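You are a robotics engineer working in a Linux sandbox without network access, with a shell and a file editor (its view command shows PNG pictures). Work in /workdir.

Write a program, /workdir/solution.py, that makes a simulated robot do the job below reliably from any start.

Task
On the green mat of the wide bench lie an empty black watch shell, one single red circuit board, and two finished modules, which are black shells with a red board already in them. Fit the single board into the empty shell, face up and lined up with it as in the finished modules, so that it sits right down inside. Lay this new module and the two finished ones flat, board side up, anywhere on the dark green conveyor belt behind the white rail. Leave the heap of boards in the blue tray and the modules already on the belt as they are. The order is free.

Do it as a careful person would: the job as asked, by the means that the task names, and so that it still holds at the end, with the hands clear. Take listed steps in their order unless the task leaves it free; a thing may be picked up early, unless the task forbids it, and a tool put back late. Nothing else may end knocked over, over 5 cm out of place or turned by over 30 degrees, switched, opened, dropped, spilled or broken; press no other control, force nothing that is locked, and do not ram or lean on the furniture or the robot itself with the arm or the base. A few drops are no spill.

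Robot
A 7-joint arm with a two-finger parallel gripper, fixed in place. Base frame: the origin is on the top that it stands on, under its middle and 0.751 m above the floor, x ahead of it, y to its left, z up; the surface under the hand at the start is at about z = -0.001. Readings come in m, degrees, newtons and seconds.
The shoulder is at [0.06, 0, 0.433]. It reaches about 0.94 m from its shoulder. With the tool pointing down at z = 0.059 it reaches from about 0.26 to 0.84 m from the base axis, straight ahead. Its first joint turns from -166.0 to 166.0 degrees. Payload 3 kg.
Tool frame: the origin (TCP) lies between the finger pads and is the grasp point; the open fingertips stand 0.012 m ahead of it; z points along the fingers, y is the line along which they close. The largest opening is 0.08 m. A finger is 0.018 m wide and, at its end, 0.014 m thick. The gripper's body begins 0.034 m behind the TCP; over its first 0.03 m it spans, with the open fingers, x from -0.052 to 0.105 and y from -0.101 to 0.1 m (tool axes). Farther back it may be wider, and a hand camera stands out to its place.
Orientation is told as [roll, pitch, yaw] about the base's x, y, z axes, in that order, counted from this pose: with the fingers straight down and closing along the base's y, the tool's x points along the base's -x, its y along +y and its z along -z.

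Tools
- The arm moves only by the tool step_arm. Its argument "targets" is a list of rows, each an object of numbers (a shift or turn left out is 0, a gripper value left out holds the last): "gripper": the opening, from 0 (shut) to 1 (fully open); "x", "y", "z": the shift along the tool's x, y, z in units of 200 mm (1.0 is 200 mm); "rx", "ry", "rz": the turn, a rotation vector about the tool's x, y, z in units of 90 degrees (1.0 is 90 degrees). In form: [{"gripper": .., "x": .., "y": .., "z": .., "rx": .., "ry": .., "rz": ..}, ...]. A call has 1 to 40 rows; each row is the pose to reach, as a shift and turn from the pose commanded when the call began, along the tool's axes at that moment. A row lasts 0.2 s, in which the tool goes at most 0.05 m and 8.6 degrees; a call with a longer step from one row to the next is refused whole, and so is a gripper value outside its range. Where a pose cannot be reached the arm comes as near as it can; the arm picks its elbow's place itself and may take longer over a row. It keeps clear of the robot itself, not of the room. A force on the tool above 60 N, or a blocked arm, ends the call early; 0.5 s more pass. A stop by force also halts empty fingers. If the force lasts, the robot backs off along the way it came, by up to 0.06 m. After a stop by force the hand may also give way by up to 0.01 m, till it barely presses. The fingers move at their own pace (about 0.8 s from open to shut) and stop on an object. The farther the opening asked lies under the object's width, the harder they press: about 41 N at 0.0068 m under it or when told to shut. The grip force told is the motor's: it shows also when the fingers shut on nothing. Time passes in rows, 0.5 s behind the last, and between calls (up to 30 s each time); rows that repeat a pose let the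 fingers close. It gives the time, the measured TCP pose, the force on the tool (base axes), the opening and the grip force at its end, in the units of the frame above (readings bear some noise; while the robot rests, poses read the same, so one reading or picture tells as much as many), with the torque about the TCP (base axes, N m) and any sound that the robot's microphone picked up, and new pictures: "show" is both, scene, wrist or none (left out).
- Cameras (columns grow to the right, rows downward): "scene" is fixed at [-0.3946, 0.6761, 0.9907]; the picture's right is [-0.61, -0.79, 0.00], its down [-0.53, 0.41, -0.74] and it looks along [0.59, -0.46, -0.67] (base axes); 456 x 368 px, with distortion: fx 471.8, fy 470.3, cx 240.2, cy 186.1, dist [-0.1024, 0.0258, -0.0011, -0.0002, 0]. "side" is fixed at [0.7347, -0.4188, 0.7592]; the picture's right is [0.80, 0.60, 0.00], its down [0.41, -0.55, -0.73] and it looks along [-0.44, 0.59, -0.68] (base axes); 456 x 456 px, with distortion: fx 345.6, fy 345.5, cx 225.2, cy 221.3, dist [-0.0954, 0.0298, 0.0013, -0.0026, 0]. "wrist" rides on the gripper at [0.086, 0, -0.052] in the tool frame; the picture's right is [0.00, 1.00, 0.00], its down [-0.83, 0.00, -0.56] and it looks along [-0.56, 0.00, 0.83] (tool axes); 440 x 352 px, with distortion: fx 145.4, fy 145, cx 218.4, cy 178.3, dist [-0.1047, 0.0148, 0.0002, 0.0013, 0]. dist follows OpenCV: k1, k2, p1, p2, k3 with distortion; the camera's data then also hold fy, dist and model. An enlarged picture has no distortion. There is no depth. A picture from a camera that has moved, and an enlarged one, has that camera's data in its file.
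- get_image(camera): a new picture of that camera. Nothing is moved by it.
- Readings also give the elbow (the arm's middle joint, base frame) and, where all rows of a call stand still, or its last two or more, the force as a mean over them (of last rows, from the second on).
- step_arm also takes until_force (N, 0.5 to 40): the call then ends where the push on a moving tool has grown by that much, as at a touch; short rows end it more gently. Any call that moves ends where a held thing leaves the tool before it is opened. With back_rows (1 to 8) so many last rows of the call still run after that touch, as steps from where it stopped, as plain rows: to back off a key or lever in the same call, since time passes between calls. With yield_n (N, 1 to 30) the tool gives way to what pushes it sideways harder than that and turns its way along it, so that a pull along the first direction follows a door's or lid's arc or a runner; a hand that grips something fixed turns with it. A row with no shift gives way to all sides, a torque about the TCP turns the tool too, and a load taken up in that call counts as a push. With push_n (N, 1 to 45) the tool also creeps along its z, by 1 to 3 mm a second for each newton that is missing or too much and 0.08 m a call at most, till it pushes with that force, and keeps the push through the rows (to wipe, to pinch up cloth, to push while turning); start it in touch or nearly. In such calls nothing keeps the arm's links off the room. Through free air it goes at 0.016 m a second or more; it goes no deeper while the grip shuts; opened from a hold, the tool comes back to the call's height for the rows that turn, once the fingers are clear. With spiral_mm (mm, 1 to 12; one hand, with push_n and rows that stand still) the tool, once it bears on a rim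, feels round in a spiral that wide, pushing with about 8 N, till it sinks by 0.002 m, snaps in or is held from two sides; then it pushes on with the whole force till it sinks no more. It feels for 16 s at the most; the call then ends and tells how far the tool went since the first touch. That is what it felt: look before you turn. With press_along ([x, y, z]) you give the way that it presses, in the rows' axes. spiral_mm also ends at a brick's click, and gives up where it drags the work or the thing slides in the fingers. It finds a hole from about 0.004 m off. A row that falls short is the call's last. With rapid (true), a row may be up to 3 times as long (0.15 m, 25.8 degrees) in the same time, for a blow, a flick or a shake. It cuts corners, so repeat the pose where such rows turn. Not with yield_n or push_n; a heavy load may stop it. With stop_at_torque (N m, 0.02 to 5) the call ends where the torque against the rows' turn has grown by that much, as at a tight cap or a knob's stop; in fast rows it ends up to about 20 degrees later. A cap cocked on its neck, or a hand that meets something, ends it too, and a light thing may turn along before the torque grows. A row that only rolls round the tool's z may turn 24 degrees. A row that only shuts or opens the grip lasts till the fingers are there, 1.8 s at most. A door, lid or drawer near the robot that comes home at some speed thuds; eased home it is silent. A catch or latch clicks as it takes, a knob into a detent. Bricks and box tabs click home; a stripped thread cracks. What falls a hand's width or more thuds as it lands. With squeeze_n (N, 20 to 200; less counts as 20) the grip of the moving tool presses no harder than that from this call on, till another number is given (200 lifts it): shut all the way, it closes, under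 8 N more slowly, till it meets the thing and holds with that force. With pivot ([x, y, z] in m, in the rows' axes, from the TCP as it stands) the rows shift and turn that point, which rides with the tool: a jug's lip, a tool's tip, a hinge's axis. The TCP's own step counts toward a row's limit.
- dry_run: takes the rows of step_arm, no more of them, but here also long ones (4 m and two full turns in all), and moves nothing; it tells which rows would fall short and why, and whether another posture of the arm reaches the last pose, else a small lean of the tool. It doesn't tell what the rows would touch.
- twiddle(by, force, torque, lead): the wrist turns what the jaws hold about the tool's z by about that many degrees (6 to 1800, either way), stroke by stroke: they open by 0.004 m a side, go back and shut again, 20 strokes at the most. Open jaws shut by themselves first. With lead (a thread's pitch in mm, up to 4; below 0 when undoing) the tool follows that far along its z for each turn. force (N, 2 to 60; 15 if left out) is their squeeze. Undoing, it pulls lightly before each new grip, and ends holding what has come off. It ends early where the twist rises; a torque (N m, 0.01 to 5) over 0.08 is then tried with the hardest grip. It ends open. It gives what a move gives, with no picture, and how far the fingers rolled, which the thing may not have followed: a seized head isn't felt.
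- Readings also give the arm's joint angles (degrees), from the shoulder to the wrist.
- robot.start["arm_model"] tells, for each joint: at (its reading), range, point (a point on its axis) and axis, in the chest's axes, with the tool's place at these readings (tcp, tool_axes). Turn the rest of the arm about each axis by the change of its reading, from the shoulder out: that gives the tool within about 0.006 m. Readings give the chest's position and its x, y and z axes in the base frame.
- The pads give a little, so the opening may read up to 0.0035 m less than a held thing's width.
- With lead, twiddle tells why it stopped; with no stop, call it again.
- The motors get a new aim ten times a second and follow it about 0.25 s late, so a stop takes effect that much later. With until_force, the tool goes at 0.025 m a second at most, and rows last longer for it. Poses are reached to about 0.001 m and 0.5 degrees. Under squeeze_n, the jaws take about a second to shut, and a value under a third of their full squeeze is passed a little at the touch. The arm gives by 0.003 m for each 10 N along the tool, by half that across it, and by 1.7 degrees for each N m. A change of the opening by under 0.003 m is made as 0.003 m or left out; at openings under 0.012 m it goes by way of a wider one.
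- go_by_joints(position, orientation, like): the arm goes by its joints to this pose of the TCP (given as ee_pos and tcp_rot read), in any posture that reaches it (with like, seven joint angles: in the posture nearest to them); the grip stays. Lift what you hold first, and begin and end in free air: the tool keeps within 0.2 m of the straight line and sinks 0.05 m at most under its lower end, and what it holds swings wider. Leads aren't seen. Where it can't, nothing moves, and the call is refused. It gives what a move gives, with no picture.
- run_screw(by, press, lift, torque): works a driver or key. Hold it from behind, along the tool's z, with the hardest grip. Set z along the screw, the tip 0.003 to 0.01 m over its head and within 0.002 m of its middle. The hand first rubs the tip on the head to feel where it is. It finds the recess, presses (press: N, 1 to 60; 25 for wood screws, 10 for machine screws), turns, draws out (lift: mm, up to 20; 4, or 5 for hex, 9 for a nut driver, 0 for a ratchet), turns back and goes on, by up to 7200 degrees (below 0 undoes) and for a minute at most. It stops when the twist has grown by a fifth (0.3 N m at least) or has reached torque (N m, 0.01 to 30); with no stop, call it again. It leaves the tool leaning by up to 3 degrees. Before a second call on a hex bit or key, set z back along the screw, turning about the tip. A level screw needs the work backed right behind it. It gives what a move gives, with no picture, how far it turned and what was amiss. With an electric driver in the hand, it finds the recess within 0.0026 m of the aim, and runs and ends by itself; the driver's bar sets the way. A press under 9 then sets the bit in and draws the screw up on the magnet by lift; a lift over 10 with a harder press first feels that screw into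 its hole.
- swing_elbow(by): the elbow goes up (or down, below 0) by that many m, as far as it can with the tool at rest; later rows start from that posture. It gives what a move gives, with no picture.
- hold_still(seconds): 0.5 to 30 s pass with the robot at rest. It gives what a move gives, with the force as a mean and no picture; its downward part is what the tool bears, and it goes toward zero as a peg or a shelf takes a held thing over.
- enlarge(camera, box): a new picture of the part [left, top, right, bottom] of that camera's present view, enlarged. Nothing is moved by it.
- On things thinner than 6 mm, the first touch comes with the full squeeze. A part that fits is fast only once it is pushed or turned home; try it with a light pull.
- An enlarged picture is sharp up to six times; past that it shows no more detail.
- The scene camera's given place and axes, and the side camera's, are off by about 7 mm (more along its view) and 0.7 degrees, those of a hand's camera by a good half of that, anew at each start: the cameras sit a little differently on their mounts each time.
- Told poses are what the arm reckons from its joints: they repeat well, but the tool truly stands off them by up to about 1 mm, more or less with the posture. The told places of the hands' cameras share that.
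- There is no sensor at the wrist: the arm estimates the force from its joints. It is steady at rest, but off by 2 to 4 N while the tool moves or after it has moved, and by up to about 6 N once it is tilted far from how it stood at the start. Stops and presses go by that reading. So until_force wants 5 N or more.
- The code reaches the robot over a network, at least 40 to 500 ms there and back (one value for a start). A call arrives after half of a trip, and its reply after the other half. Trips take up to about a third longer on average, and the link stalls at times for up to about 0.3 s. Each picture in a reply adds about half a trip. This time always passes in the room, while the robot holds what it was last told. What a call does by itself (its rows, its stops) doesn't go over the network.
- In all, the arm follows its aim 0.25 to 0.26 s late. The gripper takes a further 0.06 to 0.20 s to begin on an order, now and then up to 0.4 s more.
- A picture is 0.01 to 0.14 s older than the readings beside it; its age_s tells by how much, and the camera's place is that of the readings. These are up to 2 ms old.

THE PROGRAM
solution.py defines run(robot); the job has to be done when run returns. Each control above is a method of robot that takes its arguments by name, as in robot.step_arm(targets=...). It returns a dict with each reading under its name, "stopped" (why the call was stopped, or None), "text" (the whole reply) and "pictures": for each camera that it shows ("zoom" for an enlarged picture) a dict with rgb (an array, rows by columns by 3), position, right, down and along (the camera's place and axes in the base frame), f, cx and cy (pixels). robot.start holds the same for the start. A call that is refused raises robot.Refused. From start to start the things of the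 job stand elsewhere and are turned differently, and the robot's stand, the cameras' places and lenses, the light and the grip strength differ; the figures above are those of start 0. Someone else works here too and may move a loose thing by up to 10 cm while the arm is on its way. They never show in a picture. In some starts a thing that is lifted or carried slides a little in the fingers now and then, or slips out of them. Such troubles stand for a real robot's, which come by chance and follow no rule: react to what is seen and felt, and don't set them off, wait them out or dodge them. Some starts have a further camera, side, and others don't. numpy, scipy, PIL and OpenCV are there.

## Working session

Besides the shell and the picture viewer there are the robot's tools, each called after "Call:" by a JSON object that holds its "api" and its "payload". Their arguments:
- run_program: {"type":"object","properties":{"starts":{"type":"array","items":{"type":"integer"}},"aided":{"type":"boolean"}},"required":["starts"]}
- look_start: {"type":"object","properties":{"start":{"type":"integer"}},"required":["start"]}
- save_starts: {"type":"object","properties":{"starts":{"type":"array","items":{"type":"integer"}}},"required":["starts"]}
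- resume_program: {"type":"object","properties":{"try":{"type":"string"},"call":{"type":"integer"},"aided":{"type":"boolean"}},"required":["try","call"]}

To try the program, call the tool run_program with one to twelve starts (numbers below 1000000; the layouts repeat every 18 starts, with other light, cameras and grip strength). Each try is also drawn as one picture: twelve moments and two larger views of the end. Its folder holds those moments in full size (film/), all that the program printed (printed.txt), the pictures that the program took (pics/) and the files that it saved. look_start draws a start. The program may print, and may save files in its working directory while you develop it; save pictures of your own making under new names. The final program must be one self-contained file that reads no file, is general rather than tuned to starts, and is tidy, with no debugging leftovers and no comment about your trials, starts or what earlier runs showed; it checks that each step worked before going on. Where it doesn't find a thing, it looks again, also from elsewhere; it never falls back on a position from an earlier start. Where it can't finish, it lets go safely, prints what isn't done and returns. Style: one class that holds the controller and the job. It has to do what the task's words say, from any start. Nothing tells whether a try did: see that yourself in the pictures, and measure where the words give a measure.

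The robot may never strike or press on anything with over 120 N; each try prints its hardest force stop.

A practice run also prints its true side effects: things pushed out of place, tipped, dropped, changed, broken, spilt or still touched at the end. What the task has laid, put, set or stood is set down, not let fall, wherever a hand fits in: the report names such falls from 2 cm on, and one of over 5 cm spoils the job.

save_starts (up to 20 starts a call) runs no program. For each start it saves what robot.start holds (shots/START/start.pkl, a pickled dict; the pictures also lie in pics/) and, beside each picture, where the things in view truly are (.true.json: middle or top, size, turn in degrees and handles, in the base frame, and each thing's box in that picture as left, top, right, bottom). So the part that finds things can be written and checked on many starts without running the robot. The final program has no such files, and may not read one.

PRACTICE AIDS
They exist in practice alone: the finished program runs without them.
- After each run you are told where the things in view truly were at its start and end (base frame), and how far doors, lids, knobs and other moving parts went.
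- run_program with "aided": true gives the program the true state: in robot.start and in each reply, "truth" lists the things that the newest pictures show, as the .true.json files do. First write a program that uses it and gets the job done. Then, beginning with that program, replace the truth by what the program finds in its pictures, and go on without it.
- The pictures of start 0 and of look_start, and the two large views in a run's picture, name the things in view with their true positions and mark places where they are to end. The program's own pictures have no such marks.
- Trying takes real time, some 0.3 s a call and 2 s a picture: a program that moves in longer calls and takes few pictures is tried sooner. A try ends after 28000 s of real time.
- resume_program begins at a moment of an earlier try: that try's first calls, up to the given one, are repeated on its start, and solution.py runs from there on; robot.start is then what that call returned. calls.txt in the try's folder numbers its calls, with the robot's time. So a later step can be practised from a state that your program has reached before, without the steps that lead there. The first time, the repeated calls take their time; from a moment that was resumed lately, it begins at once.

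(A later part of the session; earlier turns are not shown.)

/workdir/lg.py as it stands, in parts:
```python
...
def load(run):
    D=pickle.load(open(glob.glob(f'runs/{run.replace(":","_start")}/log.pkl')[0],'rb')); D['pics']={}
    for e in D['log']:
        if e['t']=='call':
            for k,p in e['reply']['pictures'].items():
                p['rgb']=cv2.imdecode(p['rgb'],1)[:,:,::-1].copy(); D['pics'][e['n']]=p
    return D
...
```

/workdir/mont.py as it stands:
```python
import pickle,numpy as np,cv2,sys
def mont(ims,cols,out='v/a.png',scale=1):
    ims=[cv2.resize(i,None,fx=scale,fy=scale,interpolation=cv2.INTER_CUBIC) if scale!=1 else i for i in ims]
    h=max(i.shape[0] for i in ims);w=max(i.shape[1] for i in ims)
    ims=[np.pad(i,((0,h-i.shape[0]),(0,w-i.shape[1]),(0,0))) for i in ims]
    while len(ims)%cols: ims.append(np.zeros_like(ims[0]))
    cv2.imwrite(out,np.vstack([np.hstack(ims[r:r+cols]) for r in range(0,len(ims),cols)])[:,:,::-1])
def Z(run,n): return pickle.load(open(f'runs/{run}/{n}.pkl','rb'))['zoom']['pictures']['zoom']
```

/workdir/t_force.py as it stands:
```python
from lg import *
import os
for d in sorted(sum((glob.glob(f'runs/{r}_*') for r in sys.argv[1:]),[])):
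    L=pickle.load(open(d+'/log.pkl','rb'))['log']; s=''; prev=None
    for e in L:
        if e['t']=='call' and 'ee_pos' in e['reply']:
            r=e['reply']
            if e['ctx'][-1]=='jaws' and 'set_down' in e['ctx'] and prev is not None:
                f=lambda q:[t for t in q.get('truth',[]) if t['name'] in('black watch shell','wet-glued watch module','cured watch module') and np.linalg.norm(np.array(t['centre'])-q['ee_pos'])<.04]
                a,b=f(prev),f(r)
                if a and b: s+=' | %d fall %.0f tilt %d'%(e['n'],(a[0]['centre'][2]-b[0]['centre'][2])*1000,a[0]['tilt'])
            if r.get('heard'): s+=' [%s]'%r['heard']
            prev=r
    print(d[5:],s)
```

```bash
cd /workdir && cat src/a_vision.py src/b_bench.py
```

```text
"""Fit the loose board into the empty watch shell and lay all three modules on the belt.

Lengths are in metres and angles in degrees unless a name or comment says otherwise.
A part's pose is [x, y, z, yaw, pitch, roll]; its x axis points to the battery end.
"""
from types import SimpleNamespace

import cv2
import numpy as np
from scipy import ndimage
from scipy.optimize import least_squares
from scipy.spatial.transform import Rotation

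MM = 0.001
SWELL = 0.3                                 # how far (mm) blur may shift an outline
RED, DARK, YELLOW = range(3)                # colour channels, see channels()


# ---------------------------------------------------------------- the parts' shapes

def contour(corners, channel, sign, levels, spacing, use):
    """Edge samples along an anticlockwise polygon (mm).

    levels holds three (outward growth, height) pairs, of which the one that looks outermost
    makes the edge; sign is 1 if the channel is higher inside; use is for 'search' and 'fit'.
    """
    ring = np.vstack([corners, corners[:1]]).astype(float)
    steps = np.diff(ring, axis=0)
    ends = np.r_[0, np.cumsum(np.linalg.norm(steps, axis=1))]
    count = round(ends[-1] / spacing)
    samples = []
    for s in (np.arange(count) + 0.5) * ends[-1] / count:
        k = np.searchsorted(ends, s) - 1
        along = steps[k] / np.linalg.norm(steps[k])
        xy, normal = ring[k] + (s - ends[k]) * along, np.array([along[1], -along[0]])
        samples.append(([np.r_[xy + grow * normal, z] * MM for grow, z in levels],
                        np.r_[normal, 0], channel, sign, 'search' in use, 'fit' in use))
    return samples


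def box(x, y, half_x, half_y, radius=0.0):
    """Corners of a rectangle with rounded corners; a disc if the radius is its half size."""
    corners = []
    for k, (sx, sy) in enumerate([(1, 1), (-1, 1), (-1, -1), (1, -1)]):
        for a in np.radians(90 * k + np.linspace(0, 90, 7 if radius else 1)):
            corners.append((x + sx * (half_x - radius) + radius * np.cos(a),
                            y + sy * (half_y - radius) + radius * np.sin(a)))
    return np.array(corners)


def shape(*contours):
    names = ('points', 'normal', 'channel', 'sign', 'search', 'fit')
    return dict(zip(names, map(np.array, zip(*sum(contours, [])))))


def join(first, second):
    return {key: np.concatenate([first[key], second[key]]) for key in first}


def flat(z):
    return (0, z), (0, z), (0, z)


def raised(z):
    return (0, z), (0, 0), (0, 0)


# Shell: origin in the middle of the rim's top. Brass pins, outer wall, display, orange tab.
PINS = np.array([(x, y, 0) for x in (-16.27, 16.27) for y in (-13.25, 13.25)]) * MM
SHELL = shape(
    contour(box(0, 0, 18.55, 15.45, 6.3), DARK, 1, ((0, -0.2), (0.95, -3.0), (0.95, -6.5)),
            2.0, 'search fit'))
FLOOR = shape(
    contour(box(0, 0, 13.4, 10.5), DARK, -1, flat(-5.8), 4.0, 'search'),
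    contour(box(-8.6, 0, 3.9, 6.05), YELLOW, 1, flat(-5.7), 1.5, 'search'))
EMPTY_SHELL = join(SHELL, FLOOR)
# Board: origin in the middle of the red face. Outline, rings, chip, plugs, bead, battery, motor.
BOARD_OUTLINE = np.array([(15.8, 12.8), (-11.2, 12.8), (-15.8, 8.2), (-15.8, -12.8), (15.8, -12.8)])
BOARD = shape(
    contour(BOARD_OUTLINE, RED, 1, ((0, 0), (0, -0.6), (0, -0.6)), 1.6, 'search fit'),
    contour(box(-13.4, -10.1, 1.4, 1.4, 1.4), RED, -1, flat(0), 1.1, 'fit'),
    contour(box(12.2, 10.3, 1.4, 1.4, 1.4), RED, -1, flat(0), 1.1, 'fit'),
    contour(box(-2.0, 1.8, 2.6, 2.6), RED, -1, raised(0.9), 1.3, 'search fit'),
    contour(box(-12.6, -0.6, 1.3, 5.8), RED, -1, raised(1.4), 1.8, 'search fit'),
    contour(box(-1.6, -4.7, 7.9, 1.8), RED, -1, flat(1.2), 3.0, 'search'),
    contour(np.array([(21.1, 8.1), (23.1, -7.9), (28.4, -7.2), (26.4, 8.8)]),
            YELLOW, 1, flat(1.7), 2.5, 'search'),
    contour(box(-6.0, 23.3, 4.0, 4.0, 4.0), DARK, 1, flat(4.5), 3.0, 'search'))
# Module: the shell's corners, the motor and the battery's corners.
MODULE_ENDS = np.array([(-20, -17, 0), (-20, 17, 0), (20, -17, 0), (20, 17, 0),
                        (-6, 28, 0), (44, -5, 0), (42, 11, 0)]) * MM


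# ---------------------------------------------------------------- geometry

def wrap(angle):
    return (angle + 180.0) % 360.0 - 180.0


def turn(yaw, pitch=0.0, roll=0.0):
    return Rotation.from_euler('ZYX', [yaw, pitch, roll], degrees=True).as_matrix()


def angles(matrix):
    return Rotation.from_matrix(matrix).as_euler('ZYX', degrees=True)


def compose(frame, pose):
    """A pose given in a frame, told in the base frame."""
    axes = turn(*frame[3:])
    return np.r_[frame[:3] + axes @ pose[:3], angles(axes @ turn(*pose[3:]))]


def relative(frame, pose):
    """A pose given in the base frame, told in a frame."""
    axes = turn(*frame[3:])
    return np.r_[(pose[:3] - frame[:3]) @ axes, angles(axes.T @ turn(*pose[3:]))]


def level(xy, z, yaw):
    return np.r_[xy[:2], z, yaw, 0.0, 0.0]


def at_height(pose, z):
    return np.r_[pose[:2], z, pose[3:]]


def apart(a, b):
    """Distance in plan."""
    return np.linalg.norm(a[..., :2] - b[..., :2], axis=-1)


def remount(picture, error):
    """The picture with its camera shifted and turned by error (camera axes, m and rad)."""
    axes = np.column_stack([picture['right'], picture['down'], picture['along']])
    return dict(picture, eye=picture['position'] + axes @ error[:3],
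                axes=axes @ Rotation.from_rotvec(error[3:6]).as_matrix())


def project(view, points):
    """Pixels of points; those that the lens cannot show land far outside the picture."""
    local = (np.asarray(points) - view['eye']) @ view['axes']
    x, y = (local[..., k] / np.maximum(local[..., 2], 1e-4) for k in (0, 1))
    k1, k2, p1, p2, k3 = view.get('dist', np.zeros(5))
    r2 = x * x + y * y
    radial = 1 + r2 * (k1 + r2 * (k2 + r2 * k3))
    u = view['f'] * (x * radial + 2 * p1 * x * y + p2 * (r2 + 2 * x * x)) + view['cx']
    v = view.get('fy', view['f']) * (y * radial + 2 * p2 * x * y + p1 * (r2 + 2 * y * y))
    return np.where((r2 < 6)[..., None], np.stack([u, v + view['cy']], -1), -1e4)


def sample(view, image, points):
    """The image's values at a two-dimensional array of points; NaN where it does not show them."""
    pixels = project(view, points).astype(np.float32)
    return cv2.remap(image, pixels, None, cv2.INTER_LINEAR, borderValue=[np.nan] * 3)


def white_balance(rgb):
    """Gains that take the colour cast out of a picture whose lowest rows are white."""
    white = np.median(rgb[-16:], axis=(0, 1)) + 1
    return np.clip(white[1] / white, 0.8, 1.25).astype(np.float32)


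def channels(rgb):
    """Redness, blackness and yellowness, each scaled so that a clear edge is a step of about 1."""
    r, g, b = np.moveaxis(rgb, -1, 0)
    light = np.clip(0.35 * cv2.GaussianBlur(r, (0, 0), 6), 14, 40)
    red = ((r + b) / 2 - g) / light
    return np.dstack([red, np.minimum(red, 0) - np.log(g + 10) / 0.4, (np.minimum(r, g) - b) / 35])


# ---------------------------------------------------------------- finding a part in a picture

def facing(view, model, pose, scale):
    """Each edge sample's outermost point, and how steeply its side faces away from the camera."""
    eye = turn(*pose[3:]).T @ (view['eye'] - pose[:3])
    rays = model['points'][:, 0] * scale - eye
    away = np.sum(rays * model['normal'], axis=1) / np.abs(rays[:, 2])
    reach = (np.sum(model['points'] * model['normal'][:, None], axis=2)
             + model['points'][:, :, 2] * away[:, None])
    return model['points'][np.arange(len(away)), reach.argmax(axis=1)], away


def search(view, model, centre, radius, scale, yaws=range(0, 360, 4)):
    """Slide and turn the model over a level plane through centre; gives (score, pose)."""
    half, margin = round(radius / MM), 42
    ticks = np.arange(-2 * (half + margin), 2 * (half + margin) + 1) * MM / 2
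    grid = np.stack([*np.meshgrid(ticks, ticks), np.zeros((len(ticks),) * 2)], -1) + centre
    plan = cv2.GaussianBlur(sample(view, view['channels'], grid), (5, 5), 1.2)
    steps = []
    for a in np.radians(np.arange(0, 360, 15)):
        shifts = (np.float32([[1, 0, d * np.cos(a)], [0, 1, d * np.sin(a)]]) for d in (2, -2))
        inner, outer = (cv2.warpAffine(plan, shift, plan.shape[:2])[::2, ::2] for shift in shifts)
        steps.append(np.moveaxis(np.nan_to_num(np.tanh(inner - outer)), -1, 0).copy())
    slope = (centre - view['eye'])[:2] / (view['eye'][2] - centre[2])
    used, best = model['search'], (-1.0, None)
    for yaw in yaws:
        points = facing(view, model, np.r_[centre, yaw, 0, 0], scale)[0][used] @ turn(yaw).T * scale
        cells = np.round((points[:, :2] + points[:, 2:] * slope) / MM).astype(int) + margin
        normals = model['normal'][used] @ turn(yaw).T
        ways = np.round(np.degrees(np.arctan2(normals[:, 1], normals[:, 0])) / 15).astype(int) % 24
        total = np.zeros((2 * half + 1,) * 2, np.float32)
        for (i, j), way, channel, sign in zip(np.clip(cells, 0, 2 * margin), ways,
                                              model['channel'][used], model['sign'][used]):
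            total += sign * steps[way][channel, j:j + 2 * half + 1, i:i + 2 * half + 1]
        j, i = np.unravel_index(total.argmax(), total.shape)
        score = total[j, i] / used.sum()
        if score > best[0]:
            best = score, np.r_[centre + [(i - half) * MM, (j - half) * MM, 0], yaw, 0, 0]
    return best


def shows_red(view, pose):
    """Whether more of a part's middle is reddish than the orange tab of an empty shell."""
    middle = np.stack(np.meshgrid(np.arange(-11, 12), np.arange(-9, 10), 0), -1)[:, :, 0] * MM
    red, green, _ = sample(view, view['scenery'], pose[:3] + middle @ turn(pose[3]).T).T
    return np.mean(red - green > 0.15 * (red + 30)) > 0.38


def uncovered(view, points, hidden):
    """Which points lie outside a polygon of the picture, if there is one."""
    return np.array([hidden is None or cv2.pointPolygonTest(hidden, tuple(pixel), True) < -4
                     for pixel in project(view, points)])


def find_pins(view, pose, scale, reach, hidden):
    """Where the picture has a shell's pins; each counts as eight edges that cross in its middle."""
    axes, step = turn(*pose[3:]), 0.08 * MM
    ticks = np.arange(-round(reach / step) - 25, round(reach / step) + 26) * step
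    patch = np.stack(np.meshgrid(ticks, ticks, 0), -1)[:, :, 0] @ axes.T
    nearness = np.maximum(1 - np.sum(patch ** 2, axis=2) / (reach + MM) ** 2, 0)
    world = PINS * scale @ axes.T + pose[:3]
    visible = uncovered(view, world, hidden)
    found = visible.copy()
    for k in np.flatnonzero(visible):
        brass = np.nan_to_num(sample(view, view['channels'], world[k] + patch)[..., YELLOW])
        spot = cv2.GaussianBlur(brass, (0, 0), 6) - cv2.GaussianBlur(brass, (0, 0), 12)
        merit = spot * (spot == ndimage.maximum_filter(spot, 5)) * nearness
        found[k] = merit.max() > 0.06
        world[k] += patch.reshape(-1, 3)[merit.argmax()]
    picks = np.repeat(np.flatnonzero(found), 8)
    return dict(points=PINS[picks], tangents=np.eye(3)[np.arange(len(picks)) % 2],
                pixels=project(view, world)[picks], outer=picks < 0), 8 * visible.sum()


def find_edges(view, model, pose, scale, reach, hidden):
    """Where the picture has the model's edges, within reach of where the pose puts them."""
    points, away = facing(view, model, pose, scale)
    walled = model['points'][:, 0, 2] > model['points'][:, 1, 2]
    outer = walled & (np.abs(points[:, :2]).max(axis=1) > 0.008)
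    used = model['fit'] & ~(outer & (away < -0.2))
    axes, normals, points = turn(*pose[3:]), model['normal'][used], points[used]
    tangents = np.cross([0, 0, 1], normals)
    world = points * scale @ axes.T + pose[:3]
    step = 0.08 * MM
    offsets = np.arange(-round(reach / step) - 8, round(reach / step) + 9) * step
    lines = world[:, None] + offsets[:, None] * (normals @ axes.T)[:, None]
    profile = sum(sample(view, view['channels'], lines + side * (tangents @ axes.T)[:, None])
                  for side in (-0.15 * MM, 0, 0.15 * MM)) / 3
    profile = profile[np.arange(len(points)), :, model['channel'][used]] * model['sign'][used, None]
    visible = np.isfinite(profile).all(axis=1) & uncovered(view, world, hidden)
    fall = -5.0 * ndimage.gaussian_filter1d(np.nan_to_num(profile), 2.0, axis=1, order=1)
    peak = (fall[:, 8:-8] >= fall[:, 7:-9]) & (fall[:, 8:-8] > fall[:, 9:-7])
    merit = np.tanh(fall[:, 8:-8]) * peak * (1 - 0.5 * (offsets[8:-8] / reach) ** 2)
    k = merit.argmax(axis=1) + 8
    before, top, after = (fall[np.arange(len(k)), k + d] for d in (-1, 0, 1))
    found = visible & (merit.max(axis=1) > 0.15)
    shift = offsets[k] + step * (after - before) / np.maximum(2 * (2 * top - before - after), 1e-6)
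    pixels = project(view, world + shift[:, None] * (normals @ axes.T))
    return dict(points=points[found], tangents=tangents[found], pixels=pixels[found],
                outer=outer[used][found]), max(visible.sum(), used.sum() / 3)


def misfit(view, edges, pose, scale, swell):
    """How far (mm) each found edge lies from the model's; blur makes the outline swell (mm)."""
    axes = turn(*pose[3:])
    world = edges['points'] * scale @ axes.T + pose[:3]
    here = project(view, world)
    way = project(view, world + MM * edges['tangents'] @ axes.T) - here
    off = edges['pixels'] - here
    across = (way[:, 0] * off[:, 1] - way[:, 1] * off[:, 0]) / (np.linalg.norm(way, axis=1) + 1e-9)
    distance = (world - view['eye']) @ view['axes'][:, 2]
    return across * distance / view['f'] / MM - swell * edges['outer']


def soften(residuals, width):
    """Residuals in units of width, such that least squares all but ignores the large ones."""
    return np.sign(residuals) * np.sqrt(np.log1p((residuals / width) ** 2))


def fit(view, model, guess, scale, slack, hidden=None):
    """Refine a pose; slack is how far each of its numbers may stray from the guess.

    Gives the pose, the share of the visible edges that agree with it, and those edges.
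    """
    def errors(x, edges, width):
        off = misfit(view, edges, guess + slack * x[:6], scale, SWELL * x[6])
        return np.r_[soften(off, width), x]

    pose, slack, x = np.array(guess, float), np.array(slack, float), np.zeros(7)
    grain = max(0.1, 0.6 * np.linalg.norm(pose[:3] - view['eye']) / view['f'] / MM)
    for reach in (2.0, 1.4, 0.9, 0.6, 0.4):
        edges, expected = find_edges(view, model, pose, scale, max(reach, 2 * grain) * MM, hidden)
        if model is SHELL:
            pins, more = find_pins(view, pose, scale, reach * MM, hidden)
            edges, expected = join(edges, pins), expected + more
        width = max(reach ** 2 / 3, grain)
        x = least_squares(errors, x, args=(edges, width), ftol=1e-4, max_nfev=15).x
        pose = guess + slack * x[:6]
    agree = np.abs(misfit(view, edges, pose, scale, SWELL * x[6])) < 2.5 * grain
    return pose, agree.sum() / expected, {key: edges[key][agree] for key in edges}


# ---------------------------------------------------------------- finding the bench

CELL = 0.004                                # the maps' grid, square about the base
TICKS = np.arange(-1.0, 1.0, CELL)
RAIL_BAND = 0.034                           # the rail and its blurred edges, to either side


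def level_grid(yaw, xs, ys, z):
    """Points of a level plane, rows along the yaw's x axis."""
    return np.stack([*np.meshgrid(xs, ys), np.full((len(ys), len(xs)), z)], -1) @ turn(yaw).T


def find_rail(views, z, yaws, distances):
    """The white band with the mat before it and the darker belt behind it.

    Gives its direction (the belt is to its left), its distance from the base and the length seen.
    """
    along, side = np.arange(-1.2, 1.2, 0.015), round(0.036 / (distances[1] - distances[0]))
    length = np.zeros((len(yaws), len(distances)))
    for view in views:
        r, g, b = np.moveaxis(view['scenery'], -1, 0)
        tones = np.dstack([np.log(np.minimum(r, b) + 15), np.log(g + 15), (g - r) / (g + 15)])
        for k, yaw in enumerate(yaws):
            plan = sample(view, tones, level_grid(yaw, along, distances, z))
            near, band, far = plan[:-2 * side], plan[side:-side], plan[2 * side:]
            lighter = np.minimum(band[..., 0] - near[..., 0], band[..., 0] - far[..., 0])
            vote = (np.clip(lighter / 1.2, 0, 1) * (band[..., 2] < 0.2) * (near[..., 2] > 0.15)
                    * (far[..., 2] > 0.15) * np.clip((near[..., 1] - far[..., 1]) / 0.2, 0, 1))
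            length[k, side:-side] += np.nansum(vote, axis=1) * 0.015
    length = ndimage.uniform_filter1d(length, side | 1, axis=1)
    k, j = np.unravel_index(length.argmax(), length.shape)
    return yaws[k], distances[j], length[k, j]


def disc(radius):
    return cv2.getStructuringElement(cv2.MORPH_ELLIPSE, (2 * round(radius / CELL) + 1,) * 2)


def bulk(mask, radius, area):
    """Those patches of a map that are wide enough for a disc and larger than an area."""
    wide = cv2.morphologyEx(mask.astype(np.uint8), cv2.MORPH_OPEN, disc(radius))
    _, labels, stats, _ = cv2.connectedComponentsWithStats(wide)
    return (labels > 0) & (stats[labels, cv2.CC_STAT_AREA] * CELL ** 2 > area)


def distance_from(mask):
    return ndimage.distance_transform_edt(~mask) * CELL


def look_up(chart, points):
    """A map's values at points."""
    i, j = np.moveaxis(np.round((points[..., :2] - TICKS[0]) / CELL).astype(int), -1, 0)
    return chart[np.clip(j, 0, len(TICKS) - 1), np.clip(i, 0, len(TICKS) - 1)]


def covered_ground(view, grid, depth):
    """Maps of where the view shows something on the mat, rail or belt, and of all that it shows."""
    plan = sample(view, view['scenery'], grid)
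    seen = np.isfinite(plan[..., 0])
    red, green, _ = cv2.split(cv2.GaussianBlur(np.log(np.nan_to_num(plan) + 15), (3, 3), 0.7))
    smooth = cv2.morphologyEx(green, cv2.MORPH_GRADIENT, disc(0.008)) < 0.22
    mat = bulk(seen & smooth & (green - red > 0.06) & (depth < 0), 0.016, 0.03)
    reddish = cv2.dilate((red - green > 0.3).astype(np.uint8), disc(0.008)) > 0
    covered = ((depth < -RAIL_BAND) & ~mat) | ((depth > RAIL_BAND) & (green - red < 0.25)) | reddish
    return covered & seen, seen


# ---------------------------------------------------------------- the arm's links

def arm_frames(model, joints):
    """Each joint's point and axis, and the tool's place and axes, in the chest's frame."""
    spin, shift, points, axes = np.eye(3), np.zeros(3), [], []
    for point, axis, change in zip(model['point'], model['axis'], np.radians(joints - model['at'])):
        points.append(spin @ point + shift)
        axes.append(spin @ axis)
        swing = cv2.Rodrigues(axes[-1] * change)[0]
        spin, shift = swing @ spin, swing @ (shift - points[-1]) + points[-1]
    return points, axes, spin @ model['tcp'] + shift, spin @ np.transpose(model['tool_axes'])


def solve_joints(model, joints, place, axes, roll):
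    """Joint angles near the given ones for a tool pose and, as far as can be, a forearm roll."""
    def errors(q):
        _, _, tool, tool_axes = arm_frames(model, q)
        return np.r_[(tool - place) / MM, 200 * (tool_axes - axes).ravel(), 0.02 * (q[4] - roll)]

    low, high = np.transpose(model['range']) + [[6], [-6]]
    guess = np.clip(joints, low + 1, high - 1)
    result = least_squares(errors, guess, bounds=(low, high), max_nfev=60)
    return result.x if np.abs(result.fun[:-1]).max() < 2 else None


def forearm_balls(model, joints):
    """Centres and radii of balls that cover the wrist (the first two) and the forearm."""
    points, axes, _, _ = arm_frames(model, joints)
    up, aside, radius = np.transpose([(0, -0.01, 0.055), (0, 0.08, 0.055), (0.1, 0.08, 0.035),
                                      (0.14, 0.075, 0.035), (0.18, 0.07, 0.035),
                                      (0.21, 0, 0.06), (0.27, 0, 0.06)])
    return points[5] - np.outer(up, axes[4]) + np.outer(aside, axes[5]), radius
```

```bash
cd /workdir && cat src/z_dev.py; cat lg.py tr.py; python lg.py 030:77 142 152; python lg.py 030:83 165 174;  python lg.py 030:85 130 139; python lg.py 030:81 82 92
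```

```text
# ================================================================ development hooks
import pickle as _pk, time as _time, traceback as _tb
_LOG = []
_CTX = []


def _slim(x):
    if isinstance(x, SimpleNamespace):
        return dict(kind=x.kind, pose=np.array(x.pose))
    if isinstance(x, dict):
        return {'pic': x['id']} if 'id' in x else '{}'
    if isinstance(x, (list, tuple)):
        return [_slim(y) for y in x[:12]]
    if isinstance(x, np.ndarray) and x.size > 40:
        return 'array'
    return x


class _Proxy:
    def __init__(self, robot):
        self._r = robot; self.start = robot.start; self.Refused = robot.Refused; self.n = 0

    def __getattr__(self, name):
        def call(**kw):
            self.n += 1
            try:
                reply = getattr(self._r, name)(**kw)
            except self.Refused as e:
                _LOG.append(dict(t='refused', n=self.n, name=name, kw=kw, text=str(e), ctx=list(_CTX)))
                raise
            for p in reply.get('pictures', {}).values():
                p['id'] = self.n
            keep = dict(reply)
            keep['pictures'] = {k: dict(p, rgb=cv2.imencode('.jpg', p['rgb'][:, :, ::-1], [cv2.IMWRITE_JPEG_QUALITY, 98, cv2.IMWRITE_JPEG_SAMPLING_FACTOR, cv2.IMWRITE_JPEG_SAMPLING_FACTOR_444])[1]) for k, p in reply.get('pictures', {}).items()}
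            _LOG.append(dict(t='call', n=self.n, name=name, kw=kw, reply=keep, ctx=list(_CTX), wall=_time.time()))
            if self.n > 900:
                raise KeyboardInterrupt
            return reply
        return call


def _trace(owner, name, job=None):
    inner = owner[name] if isinstance(owner, dict) else getattr(owner, name)

    def outer(*a, **k):
        _CTX.append(name)
        out = 'raised'
        try:
            out = inner(*a, **k)
            return out
        except RuntimeError as e:
            out = 'raised ' + str(e)
            raise
        finally:
            _CTX.pop()
            args = [next((n for n in ('BOARD', 'SHELL', 'EMPTY_SHELL', 'FLOOR') if x is globals()[n]), None) or _slim(x) for x in a]
            _LOG.append(dict(t='fn', name=name, args=args, out=_slim(out), ctx=list(_CTX),
                             state=dict(mount=job.mount, scale=job.scale, mat=job.mat, rail=job.rail, held=job.held, tool=job.tool, shell=job.shell, gains=job.gains)))
    if isinstance(owner, dict):
        owner[name] = outer
    else:
        setattr(owner, name, outer)


def run(robot):
    t0, c0 = _time.time(), _time.process_time()
    job = WatchJob(_Proxy(robot))
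    skip = 'attempt read rows others grips nearby bearing on_bench along depth grid open_spot leeway easiest view viewpoint all_found carrying run step line creep settle'.split()
    for name in vars(WatchJob):
        if not name.startswith('_') and name not in skip:
            _trace(job, name, job)
    for name in ('search', 'fit'):
        _trace(globals(), name, job)
    try:
        job.run()
    except BaseException:
        print(_tb.format_exc())
    print('wall %.0f cpu %.0f' % (_time.time() - t0, _time.process_time() - c0))
    _pk.dump(dict(log=_LOG, start=robot.start, room=None if job.room is None else job.room.astype(np.float16),
                  gap=None if job.gap is None else job.gap.astype(np.float16)), open('log.pkl', 'wb'))
import pickle,sys,glob,numpy as np,cv2
import arm
from bench import frame
from mont import mont
def load(run):
    D=pickle.load(open(glob.glob(f'runs/{run.replace(":","_start")}/log.pkl')[0],'rb')); D['pics']={}
    for e in D['log']:
        if e['t']=='call':
            for k,p in e['reply']['pictures'].items():
                p['rgb']=cv2.imdecode(p['rgb'],1)[:,:,::-1].copy(); D['pics'][e['n']]=p
    return D
def fm(x):
    if isinstance(x,np.ndarray) and x.shape==(6,): return '[%.1f %.1f %.1f|%.1f %.1f %.1f]'%(*(x[:3]*1000),*x[3:])
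    if isinstance(x,np.ndarray): return '['+' '.join('%.0f'%(v*1000) for v in x.ravel()[:4])+']'
    if isinstance(x,(float,np.floating)): return '%.3g'%x
    if isinstance(x,dict): return ' '.join(fm(v) if k!='pic' else f'#{v}' for k,v in x.items())
    if isinstance(x,list): return ','.join(fm(v) for v in x if not isinstance(v,str) or v!='{}')
    return str(x)
def bench_of(D):
    for r in [D['start']]+[e['reply'] for e in D['log'] if e['t']=='call']:
        if any('conveyor' in t['name'] for t in r.get('truth',[])): return frame(r['truth'])
def show(D,a=0,b=9999,names=None,calls=True):
    n=0; fr=bench_of(D)
    for e in D['log']:
        n=e.get('n',n)
        if not a<=n<=b: continue
        if e['t']=='refused': print(n,'REFUSED',e['name'],e['text'][:200])
        elif e['t']=='call':
            r=e['reply']
            if 'ee_pos' in r and (calls or (r['stopped'] and 'feel_down' not in e['ctx'])):
                cl=min(arm.clearance(D['start'],r['joint angles'],fr).items(),key=lambda k:k[1]) if fr else None
                snd=[l for l in r['text'].split('\n') if 'sound' in l or 'click' in l or 'thud' in l]
                print(n,'t%.0f'%r['time'],e['name'][:4],'/'.join(e['ctx'][-2:]),{k:v for k,v in e['kw'].items() if k in('until_force','push_n')} or '',fm(np.r_[r['ee_pos'],r['tcp_rot'][::-1]]),'o%.1f'%(r['opening']*1000),'F',np.round(r['wrist_force']).astype(int),'q357',np.round(r['joint angles'][2::2]).astype(int),cl if cl and cl[1][0]<.03 else '',(r['stopped'] or '')[:75],snd or '')
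        elif names is None and e['name'] in('measure','board_at','shell_under','seating','survey','belt_place','calibrate') or names and e['name'] in names or (isinstance(e['out'],str) and e['out'].startswith('raised') and len(e['ctx'])<=1):
            print('  ',n,e['name'],fm(e['args'])[:70] if names else '','->',fm(e['out']), (fm(np.r_[e['state']['mount'][:3],np.degrees(e['state']['mount'][3:])]),e['state']['scale'],e['state']['mat']) if e['name']=='calibrate' else '')
if __name__=='__main__':
    D=load(sys.argv[1]); A=sys.argv[2:]
    if A and A[0]=='p':
        ims=[]
        for n in A[1:]:
            im=D['pics'][int(n)]['rgb'].copy(); cv2.putText(im,n,(4,20),0,.7,(255,255,0),2); ims.append(im)
        mont(ims,min(4,len(ims)))
    elif A: show(D,int(A[0]),int(A[1]),A[2].split(',') if len(A)>2 else None,len(A)<4)
    else: show(D,calls=False)
from lg import *
for run in sys.argv[1:]:
    D=load(run); n=0; last=[]; fr=bench_of(D); worst=(9,); print('==',run)
    for e in D['log']:
        n=e.get('n',n)
        if e['t']=='refused': print(n,'REFUSED',e['name'],e['text'][:150])
        if e['t']=='call' and 'ee_pos' in e['reply']:
            r=e['reply']
            if fr:
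                k,c=min(arm.clearance(D['start'],r['joint angles'],fr).items(),key=lambda k:k[1]); worst=min(worst,(c[0],k,n))
            if r['stopped'] and ('feel_down' not in e['ctx'] or 'left' in r['stopped']): print(n,'/'.join(e['ctx'][-2:]),len(e['kw'].get('targets',[])),r['stopped'][:50])
        if e['t']=='fn':
            if e['name'] in('search','fit') and not isinstance(e['out'],str):
                last.append((n,e['name'][0]+e['args'][1][0]+'%.2f'%e['out'][e['name']=='fit']))
            if e['name']=='proud': print(n,'proud',fm(e['out']*1000 if not isinstance(e['out'],str) else e['out']))
            if e['name']=='calibrate': print(n,'cal',fm(np.r_[e['state']['mount'][:3],np.degrees(e['state']['mount'][3:])]),'%.3f'%e['state']['scale'],*[g[::2].round(2) for g in e['state'].get('gains',{}).values()])
            if isinstance(e['out'],str) and e['out'].startswith('raised') and not e['ctx'] and 'slipped' not in e['out']:
                print(n,e['out'][7:],' '.join(f'{a}:{b}' for a,b in last[-4:]))
    print('clear',worst)
   142 shell_under  -> [722.4 -251.8 2.5|132.9 -0.2 0.2] 
   142 measure  -> module [722.3 -251.4 -1.7|133.3 0.9 0.5] 
144 t214 step visit/travel  [575.5 -108.8 38.0|140.4 0.1 -0.1] o25.8 F [ 0 -1  1] q357 [   1   -4 -149]   
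145 t217 step visit/travel  [391.4 140.3 36.4|-123.8 0.1 0.1] o25.8 F [ 1 -1  0] q357 [ -11  -43 -176]   
146 t218 go_b pose_elbow/take_posture  [391.7 139.9 36.5|-124.0 0.1 0.0] o25.8 F [ 1 -1  0] q357 [ -11  -43 -176]   
147 t220 go_b pose_elbow/take_posture  [391.1 140.1 36.2|-123.9 0.2 -0.1] o25.8 F [1 0 1] q357 [  -5  -20 -197]   
148 t221 step visit/travel  [321.0 86.9 36.2|-124.0 0.0 0.4] o25.8 F [ 1 -1  1] q357 [ -17  -26 -193] ('press', (0.005, 'j6'))  
   149 shell_under  -> [340.6 106.1 6.8|-124.3 0.3 0.6] 
   149 measure  -> module [340.5 105.7 2.5|235.7 0.4 0.9] 
151 t224 step grip/jaws  [320.8 87.0 36.2|-124.0 -0.1 0.4] o46.8 F [ 1 -1  0] q357 [ -17  -26 -193] ('press', (0.005, 'j6'))  
152 t225 step grip/travel  [335.8 97.4 36.3|-124.0 -0.1 -0.3] o46.8 F [-1 -2  2] q357 [ -15  -28 -191] ('press', (0.025, 'j6'))  
165 t252 step visit/travel  [635.6 -52.2 34.2|145.1 0.1 0.1] o26.0 F [-1  0 -1] q357 [  21  -42 -122]   
166 t255 step visit/travel  [407.5 91.2 33.5|-119.8 0.3 0.2] o26.0 F [ 0  0 -1] q357 [  16  -96 -150]   
167 t258 go_b pose_elbow/take_posture  [407.4 91.4 33.6|-119.9 0.3 0.3] o26.0 F [-1 -1  0] q357 [ -12  -88 -147]   
168 t260 go_b pose_elbow/take_posture  [407.4 91.2 33.1|-119.8 0.3 0.0] o26.0 F [ 0 -1  0] q357 [ -12  -51 -182]   
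169 t261 go_b pose_elbow/take_posture  [407.7 91.2 33.5|-119.7 0.4 -0.1] o26.0 F [-1 -1 -1] q357 [  -8  -30 -200]   
170 t262 go_b pose_elbow/take_posture  [407.7 91.3 33.4|-119.8 0.3 0.0] o26.0 F [ 0 -1 -2] q357 [  -8  -30 -200]   
171 t264 step visit/travel  [314.5 55.3 33.9|-119.9 -0.1 0.3] o26.0 F [ 0  0 -1] q357 [ -26  -37 -192] ('press', (0.001, 'j6'))  
   172 shell_under  -> [333.6 81.2 4.3|-119.4 0.7 0.7] 
   172 measure  -> module [333.4 80.7 -0.1|240.7 0.8 0.9] 
174 t266 step grip/jaws  [314.9 55.3 34.0|-119.8 -0.1 0.3] o47.0 F [ 0  0 -1] q357 [ -26  -37 -192] ('press', (0.002, 'j6'))  
   130 shell_under  -> [749.8 -188.3 -0.7|137.7 0.4 0.5] 
   130 measure  -> module [749.5 -188.0 -5.0|137.6 0.8 0.2] 
132 t219 step visit/travel  [591.6 -60.9 34.3|144.8 -0.1 0.1] o25.9 F [0 0 2] q357 [   3  -11 -143]   
133 t222 step visit/travel  [403.8 107.1 33.6|-119.9 0.2 0.1] o25.9 F [0 0 1] q357 [ -13  -51 -179]   
134 t224 go_b pose_elbow/take_posture  [403.6 106.7 34.0|-120.1 0.2 0.0] o25.9 F [0 0 0] q357 [  -9  -34 -194]   
135 t225 go_b pose_elbow/take_posture  [403.6 106.8 33.8|-120.1 0.2 0.1] o25.9 F [0 0 0] q357 [  -9  -34 -194]   
136 t227 step visit/travel  [293.6 72.2 32.6|-120.1 0.3 0.1] o25.9 F [-1  2  1] q357 [ -17  -22 -201] ('press', (-0.006, 'j6'))  
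   137 shell_under  -> [311.0 99.1 3.0|-119.7 0.5 0.3] 
   137 measure  -> module [311.0 99.0 -0.9|240.5 1.0 0.7] 
139 t229 step grip/jaws  [294.0 72.3 32.6|-119.6 0.2 0.1] o47.0 F [0 2 1] q357 [ -17  -23 -201] ('press', (-0.005, 'j6'))  
82 t123 step complete/press  [469.5 -512.6 17.3|-106.6 -0.1 -0.3] o0.0 F [0 1 0] q357 [-13  22  42]   
83 t124 step complete/press  [469.0 -512.2 17.6|-106.0 0.1 0.1] o0.0 F [-2  1  0] q357 [-13  23  41]   
84 t125 step press/feel_down {'until_force': 6} [468.4 -511.5 13.0|-106.1 0.1 0.1] o0.0 F [-1  1  1] q357 [-12  23  41]  stopped in row 4: the force on the tool changed by as much as was asked; th 
85 t126 step press/feel_down {'until_force': 6} [468.7 -511.8 13.0|-106.1 0.1 0.1] o0.0 F [0 2 1] q357 [-12  23  41]  stopped in row 3: the force on the tool changed by as much as was asked; th 
86 t129 step complete/press {'push_n': 22} [469.7 -513.1 12.5|-106.1 0.1 0.3] o0.0 F [-6  7 21] q357 [-12  23  41]   
87 t131 step complete/press {'push_n': 33} [470.2 -513.7 12.0|-106.1 -0.3 0.4] o0.0 F [-7  7 33] q357 [-13  23  41]   
88 t133 step complete/press {'push_n': 45} [470.7 -514.3 11.4|-106.1 0.0 0.4] o0.0 F [-4  6 43] q357 [-12  23  41]   
89 t136 step complete/press  [470.4 -513.4 12.1|-106.3 -0.1 0.1] o0.0 F [1 0 2] q357 [-13  23  41]  stopped in row 9: the force on the tool passed its limit at 60 N (the readi 
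90 t137 step press/rise  [469.4 -512.9 30.7|-106.2 -0.1 0.0] o0.0 F [0 1 0] q357 [-13  22  41]   
91 t138 step visit/jaws  [469.4 -513.2 31.1|-106.2 -0.1 0.0] o34.0 F [1 1 0] q357 [-13  22  41]   
```

```bash
cd /workdir && cat > t_tmp.py <<'E'
from lg import *
D=load('030:81')
for e in D['log']:
    if e['t']=='call' and e['n'] in (87,88,89,90):
        print(e['n'],e['reply']['text'][:900]); print([ (round(r.get('x',0)*200,1),round(r.get('y',0)*200,1),round(r.get('z',0)*200,1)) for r in e['kw']['targets']][:12]); print()
E
python t_tmp.py; cat arm.py; python t_force.py 030 029
```

```text
87 time: 131.1
ee_pos: [0.4702, -0.5137, 0.012]
tcp_rot: [0.4, -0.3, -106.1]
wrist_force: [-6.6, 7.1, 33.3]
mean force: [-6.47, 7.81, 32.26]
moment: [0.08, -0.03, 0.2]
opening: 0.0
finger_force: 27.4
joint angles: [-39.0, 61.6, -12.6, 91.0, 22.7, 29.5, 41.1]
elbow: [0.2942, -0.213, 0.5132]
joints allow a turn about the tool's z of: [90.0, -290.0]
chest position: [-0.0001, 0.0004, 0.433]
chest axes: [[1.0, 0.0, 0.0005], [0.0, 1.0, -0.0006], [-0.0005, 0.0006, 1.0]]
[(1.0, -1.3, -0.0), (1.0, -1.3, -0.0), (1.0, -1.3, -0.0), (1.0, -1.3, -0.0), (1.0, -1.3, -0.0), (1.0, -1.3, -0.0), (1.0, -1.3, -0.0), (1.0, -1.3, -0.0)]

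88 time: 133.3
ee_pos: [0.4707, -0.5143, 0.0114]
tcp_rot: [0.4, 0.0, -106.1]
wrist_force: [-4.1, 6.3, 43.1]
mean force: [-6.32, 8.42, 44.03]
moment: [0.17, -0.01, 0.2]
opening: 0.0
finger_force: 26.9
joint angles: [-39.2, 61.8, -12.4, 90.7, 22.8, 29.9, 41.0]
elbow: [0.294, -0.2139, 0.512]
joints allow a turn about the tool's z of: [90.0, -290.0]
chest position: [-0.0002, 0.0005, 0.433]
chest axes: [[1.0, 0.0, 0.0007], [0.0, 1.0, -0.0007], [-0.0007, 0.0007, 1.0]]
heard: snap
[(1.4, -2.0, -0.0), (1.4, -2.0, -0.0), (1.4, -2.0, -0.0), (1.4, -2.0, -0.0), (1.4, -2.0, -0.0), (1.4, -2.0, -0.0), (1.4, -2.0, -0.0), (1.4, -2.0, -0.0)]

89 time: 135.8
ee_pos: [0.4704, -0.5134, 0.0121]
tcp_rot: [0.1, -0.1, -106.3]
wrist_force: [0.9, -0.5, 2.0]
moment: [0.1, 0.06, 0.18]
opening: 0.0
finger_force: 0.1
joint angles: [-38.9, 61.5, -12.8, 91.0, 22.7, 30.0, 41.3]
elbow: [0.295, -0.2131, 0.513]
joints allow a turn about the tool's z of: [90.0, -290.0]
chest position: [0.0001, 0.0002, 0.433]
chest axes: [[1.0, 0.0, 0.0], [0.0, 1.0, 0.0], [0.0, 0.0, 1.0]]
stops so far: 1, the hardest at 60 N
stopped in row 9: the force on the tool passed its limit at 60 N (the readings are from after the stop); the commanded pose is now the measured one
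[(0.0, 0.0, -2.0), (0.0, 0.0, -4.0), (0.0, 0.0, -6.0), (0.0, 0.1, -8.0), (0.0, 0.1, -10.0), (0.0, 0.1, -12.0), (0.0, 0.1, -14.0), (0.0, 0.1, -16.0), (0.0, 0.1, -18.0), (0.0, 0.1, -20.0), (0.0, 0.2, -22.0)]

90 time: 136.8
ee_pos: [0.4694, -0.5129, 0.0307]
tcp_rot: [0.0, -0.1, -106.2]
wrist_force: [0.5, 1.0, -0.5]
moment: [-0.08, 0.09, -0.05]
opening: 0.0
finger_force: 0.1
joint angles: [-38.3, 58.7, -13.3, 93.1, 22.5, 30.7, 41.3]
elbow: [0.2932, -0.208, 0.5281]
joints allow a turn about the tool's z of: [90.0, -290.0]
chest position: [0.0001, 0.0002, 0.433]
chest axes: [[1.0, 0.0, 0.0], [0.0, 1.0, 0.0], [0.0, 0.0, 1.0]]
stops so far: 1, the hardest at 60 N
[(-0.0, 0.0, -9.5), (-0.0, 0.0, -19.1)]

import pickle,numpy as np
from scipy.spatial.transform import Rotation as Rot
from bench import truth,frame
def chain(start,q):
    m=start['arm_model']; J=[dict(at=a,point=p,axis=x) for a,p,x in zip(m['at'],m['point'],m['axis'])]
    R=np.eye(3); t=np.zeros(3); P=[];A=[]
    for j,a in zip(J,q):
        p=R@np.array(j['point'])+t; ax=R@np.array(j['axis']); ax/=np.linalg.norm(ax)
        P.append(p+start['chest position']);A.append(ax)
        Q=Rot.from_rotvec(ax*np.radians(a-j['at'])).as_matrix()
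        R=Q@R; t=Q@(t-p)+p
    return np.array(P),np.array(A),R@np.array(m['tcp'])+t+start['chest position']
def closest(p,a,q,b):
    s=np.linalg.lstsq(np.c_[a,-b],q-p,rcond=None)[0]; return p+s[0]*a
def spheres(start,q):
    P,A,tcp=chain(start,q)
    W=closest(P[4],A[4],P[5],A[5]); up=A[4]*np.sign(A[4]@(P[3]-W))
    P0,A0,_=chain(start,[0,0,0,150,0,25,0]); left=A[5]*np.sign(A0[5][1])
    S=[]
    for s in np.linspace(.21,.31,4): S.append((W+s*up,.06,'fore'))
    for s in np.linspace(.03,.2,8): S.append((W+s*up+left*(.095-.15*s),.035,'plate'))
    for s in np.linspace(-.01,.08,4): S.append((W+left*s,.052,'j6'))
    F=closest(P[6],A[6],P[5],A[5]); tz=(F-tcp)/np.linalg.norm(F-tcp)
    for s in np.linspace(-.08,.04,5): S.append((F+s*tz,.046,'j7'))
    E=closest(P[3],A[3],P[2],A[2]); Sh=closest(P[1],A[1],P[0],A[0])
    for s in (-.055,0,.055): S.append((E+s*A[3],.06,'elbow'))
    ua=A[2]*np.sign(A[2]@(E-Sh))
    for s in np.linspace(.07,.24,5): S.append((Sh+s*ua,.06,'upper'))
    return S
BOX={'shelf':([-2,-.21,.37],[2,.3,.405]),'press':([.26,-.62,0],[.33,-.51,.25]),'lever':([.315,-.57,.2],[.34,-.535,.36]),'post':([.28,-.21,0],[.31,-.18,.4])}
def clearance(start,q,fr):
    c,M,yaw,z=fr; out={}
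    for p,r,n in spheres(start,q):
        b=np.r_[M@(p[:2]-c),p[2]-z-.004]
        for k,(lo,hi) in BOX.items():
            d=np.linalg.norm(b-np.clip(b,lo,hi))-r
            if d<out.get(k,(9,))[0]: out[k]=(round(float(d),3),n)
    return out
def ik(start,p,yaw,q3=0):
    from scipy.optimize import least_squares
    def f(x):
        q=np.r_[x[:2],q3,x[2:],0]; P,A,t=chain(start,q); return np.r_[(t-p)*10,A[6][:2]]
    x=least_squares(f,[np.degrees(np.arctan2(p[1],p[0])),50,110,0,20]).x
    return np.r_[x[:2],q3,x[2:],0]
if __name__=='__main__':
    st=pickle.load(open('shots/0/start.pkl','rb')); fr=frame(truth(0))
    for n,q in [('belt free',[15.4,58.7,22.2,98.2,-38.5,31.2,0]),('blocked',[26.5,36.1,0.1,120.1,18.2,47.3,0]),('blocked',[25.9,48.8,4.5,104.0,15.5,58.1,0]),('blocked',[29.3,41.0,4.8,116.0,8.7,41.9,0]),('free',[26.1,51.5,4.4,102.2,15.5,57.3,0]),('free',[36.3,32.6,1.5,131.8,-3.4,15.8,0])]: print(n,clearance(st,q,fr)['shelf'])
    for s in (0,2,6)+tuple(s for s in range(18) if (frame(truth(s))[1]@frame(truth(s))[0])[0]>.3)[:1]:
        st=pickle.load(open(f'shots/{s}/start.pkl','rb')); fr=c,M,yaw,z=frame(truth(s)); print(s,-M@c)
        for u,v in ((-.1,-.115),(0,-.115),(.12,-.115),(-.1,-.135),(-.1,-.16),(-.1,-.2),(.1,-.624)):
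            p=np.r_[c+M.T@[u,v],z+.004+.04]
            print(u,v,'r %.2f'%np.hypot(*p[:2]),[min(clearance(st,ik(st,p,0,q3),fr).items(),key=lambda k:k[1]) for q3 in (-25,0,25)],ik(st,p,0).round())
029_start11  [snap] | 118 fall 0 tilt 0 | 141 fall 0 tilt 0 | 167 fall 0 tilt 0 | 198 fall 0 tilt 0
029_start13  [snap] | 132 fall 0 tilt 0 | 155 fall 0 tilt 0 | 177 fall 0 tilt 0 | 198 fall 0 tilt 0
029_start24  [snap] | 139 fall 0 tilt 0 | 165 fall 0 tilt 0 | 190 fall 0 tilt 0 | 212 fall 0 tilt 0
029_start35  [snap] | 106 fall 0 tilt 0 | 132 fall 0 tilt 0 | 158 fall 0 tilt 0 | 210 fall 0 tilt 0
029_start59  [snap] | 154 fall 0 tilt 0 | 180 fall 0 tilt 0 | 203 fall 0 tilt 0 | 227 fall 0 tilt 0
029_start70  [snap] | 101 fall 0 tilt 0 | 125 fall 0 tilt 0 | 151 fall 0 tilt 0
030_start75  [snap] | 115 fall 0 tilt 0 | 141 fall 0 tilt 0 | 162 fall 0 tilt 0 | 186 fall 0 tilt 0
030_start76  [snap] | 109 fall 0 tilt 0 | 141 fall 0 tilt 0 | 168 fall 0 tilt 0
030_start77  [snap] | 111 fall 0 tilt 0 | 140 fall 0 tilt 0 | 162 fall 0 tilt 0 | 186 fall 0 tilt 0
030_start79  [snap] | 105 fall 0 tilt 0 | 136 fall 0 tilt 0 | 164 fall 0 tilt 0 | 188 fall 0 tilt 0
030_start81  [snap] | 115 fall 0 tilt 0 | 145 fall 0 tilt 0 | 169 fall 0 tilt 0 | 192 fall 0 tilt 0
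030_start82  [snap] | 105 fall 0 tilt 0 | 133 fall 0 tilt 1 | 156 fall 0 tilt 0 | 183 fall 0 tilt 0
030_start83  [snap] | 138 fall 0 tilt 0 | 161 fall 0 tilt 0 | 186 fall 0 tilt 0 | 214 fall 1 tilt 3
030_start85  [snap] | 103 fall 0 tilt 0 | 128 fall 0 tilt 0 | 153 fall 0 tilt 0 | 179 fall 0 tilt 1
```

```bash
cd /workdir && cat > t_tmp.py <<'E'
import pickle,glob,numpy as np
for f in sorted(glob.glob('runs/02[6-9]_*/log.pkl')+glob.glob('runs/030_*/log.pkl')):
    L=[e for e in pickle.load(open(f,'rb'))['log'] if e['t']=='call' and 'ee_pos' in e['reply']]
    for a,b in zip(L,L[1:]):
        if 'push_n' in a['kw'] and 'push_n' not in b['kw']:
            ra,rb=a['reply'],b['reply']
            print(f[5:17],a['kw']['push_n'],np.round(ra['wrist_force']),'rose %.1f'%((rb['ee_pos'][2]-ra['ee_pos'][2])*1000),'dt %.1f'%(rb['time']-ra['time']),len(b['kw']['targets']),(rb['stopped'] or '')[:60], 'r %.2f'%np.hypot(*ra['ee_pos'][:2]))
E
python t_tmp.py
```

```text
028_start13/ 33 [-9. -0. 34.] rose 6.1 dt 3.0 11  r 0.67
028_start3/l 22 [-8. -1. 21.] rose 11.7 dt 3.0 11  r 0.71
028_start35/ 22 [-8. -4. 22.] rose 12.4 dt 3.2 11  r 0.71
028_start4/l 45 [-5. -4. 44.] rose 2.4 dt 2.8 11  r 0.53
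028_start59/ 33 [-9. -1. 32.] rose 4.3 dt 2.9 11  r 0.76
028_start62/ 22 [-3. -3. 20.] rose 14.6 dt 2.8 11  r 0.54
029_start11/ 45 [-6.  0. 45.] rose 0.4 dt 2.8 11  r 0.74
029_start13/ 33 [-9.  1. 34.] rose 6.6 dt 3.0 11  r 0.67
029_start24/ 22 [ 1. -2. 21.] rose 10.8 dt 2.8 11  r 0.74
029_start35/ 22 [-8. -6. 23.] rose 11.8 dt 3.2 11  r 0.71
029_start59/ 33 [-8. -2. 32.] rose 5.2 dt 3.0 11  r 0.76
029_start70/ 45 [-4. -6. 45.] rose 3.1 dt 3.0 11  r 0.55
030_start75/ 33 [-6.  1. 32.] rose 5.9 dt 2.8 11  r 0.72
030_start76/ 22 [-3. -6. 22.] rose 13.4 dt 2.9 11  r 0.53
030_start77/ 33 [-12.  -0.  34.] rose 5.0 dt 2.9 11  r 0.76
030_start79/ 45 [-6. -5. 45.] rose 0.1 dt 2.8 11  r 0.70
030_start81/ 45 [-4.  6. 43.] rose 0.7 dt 2.5 11 stopped in row 9: the force on the tool passed its limit at  r 0.70
030_start82/ 33 [-8. -7. 32.] rose 6.4 dt 2.7 11  r 0.69
030_start83/ 22 [-10.   0.  23.] rose 11.8 dt 2.9 11  r 0.74
030_start85/ 33 [-8.  0. 32.] rose 6.5 dt 3.0 11  r 0.67
```

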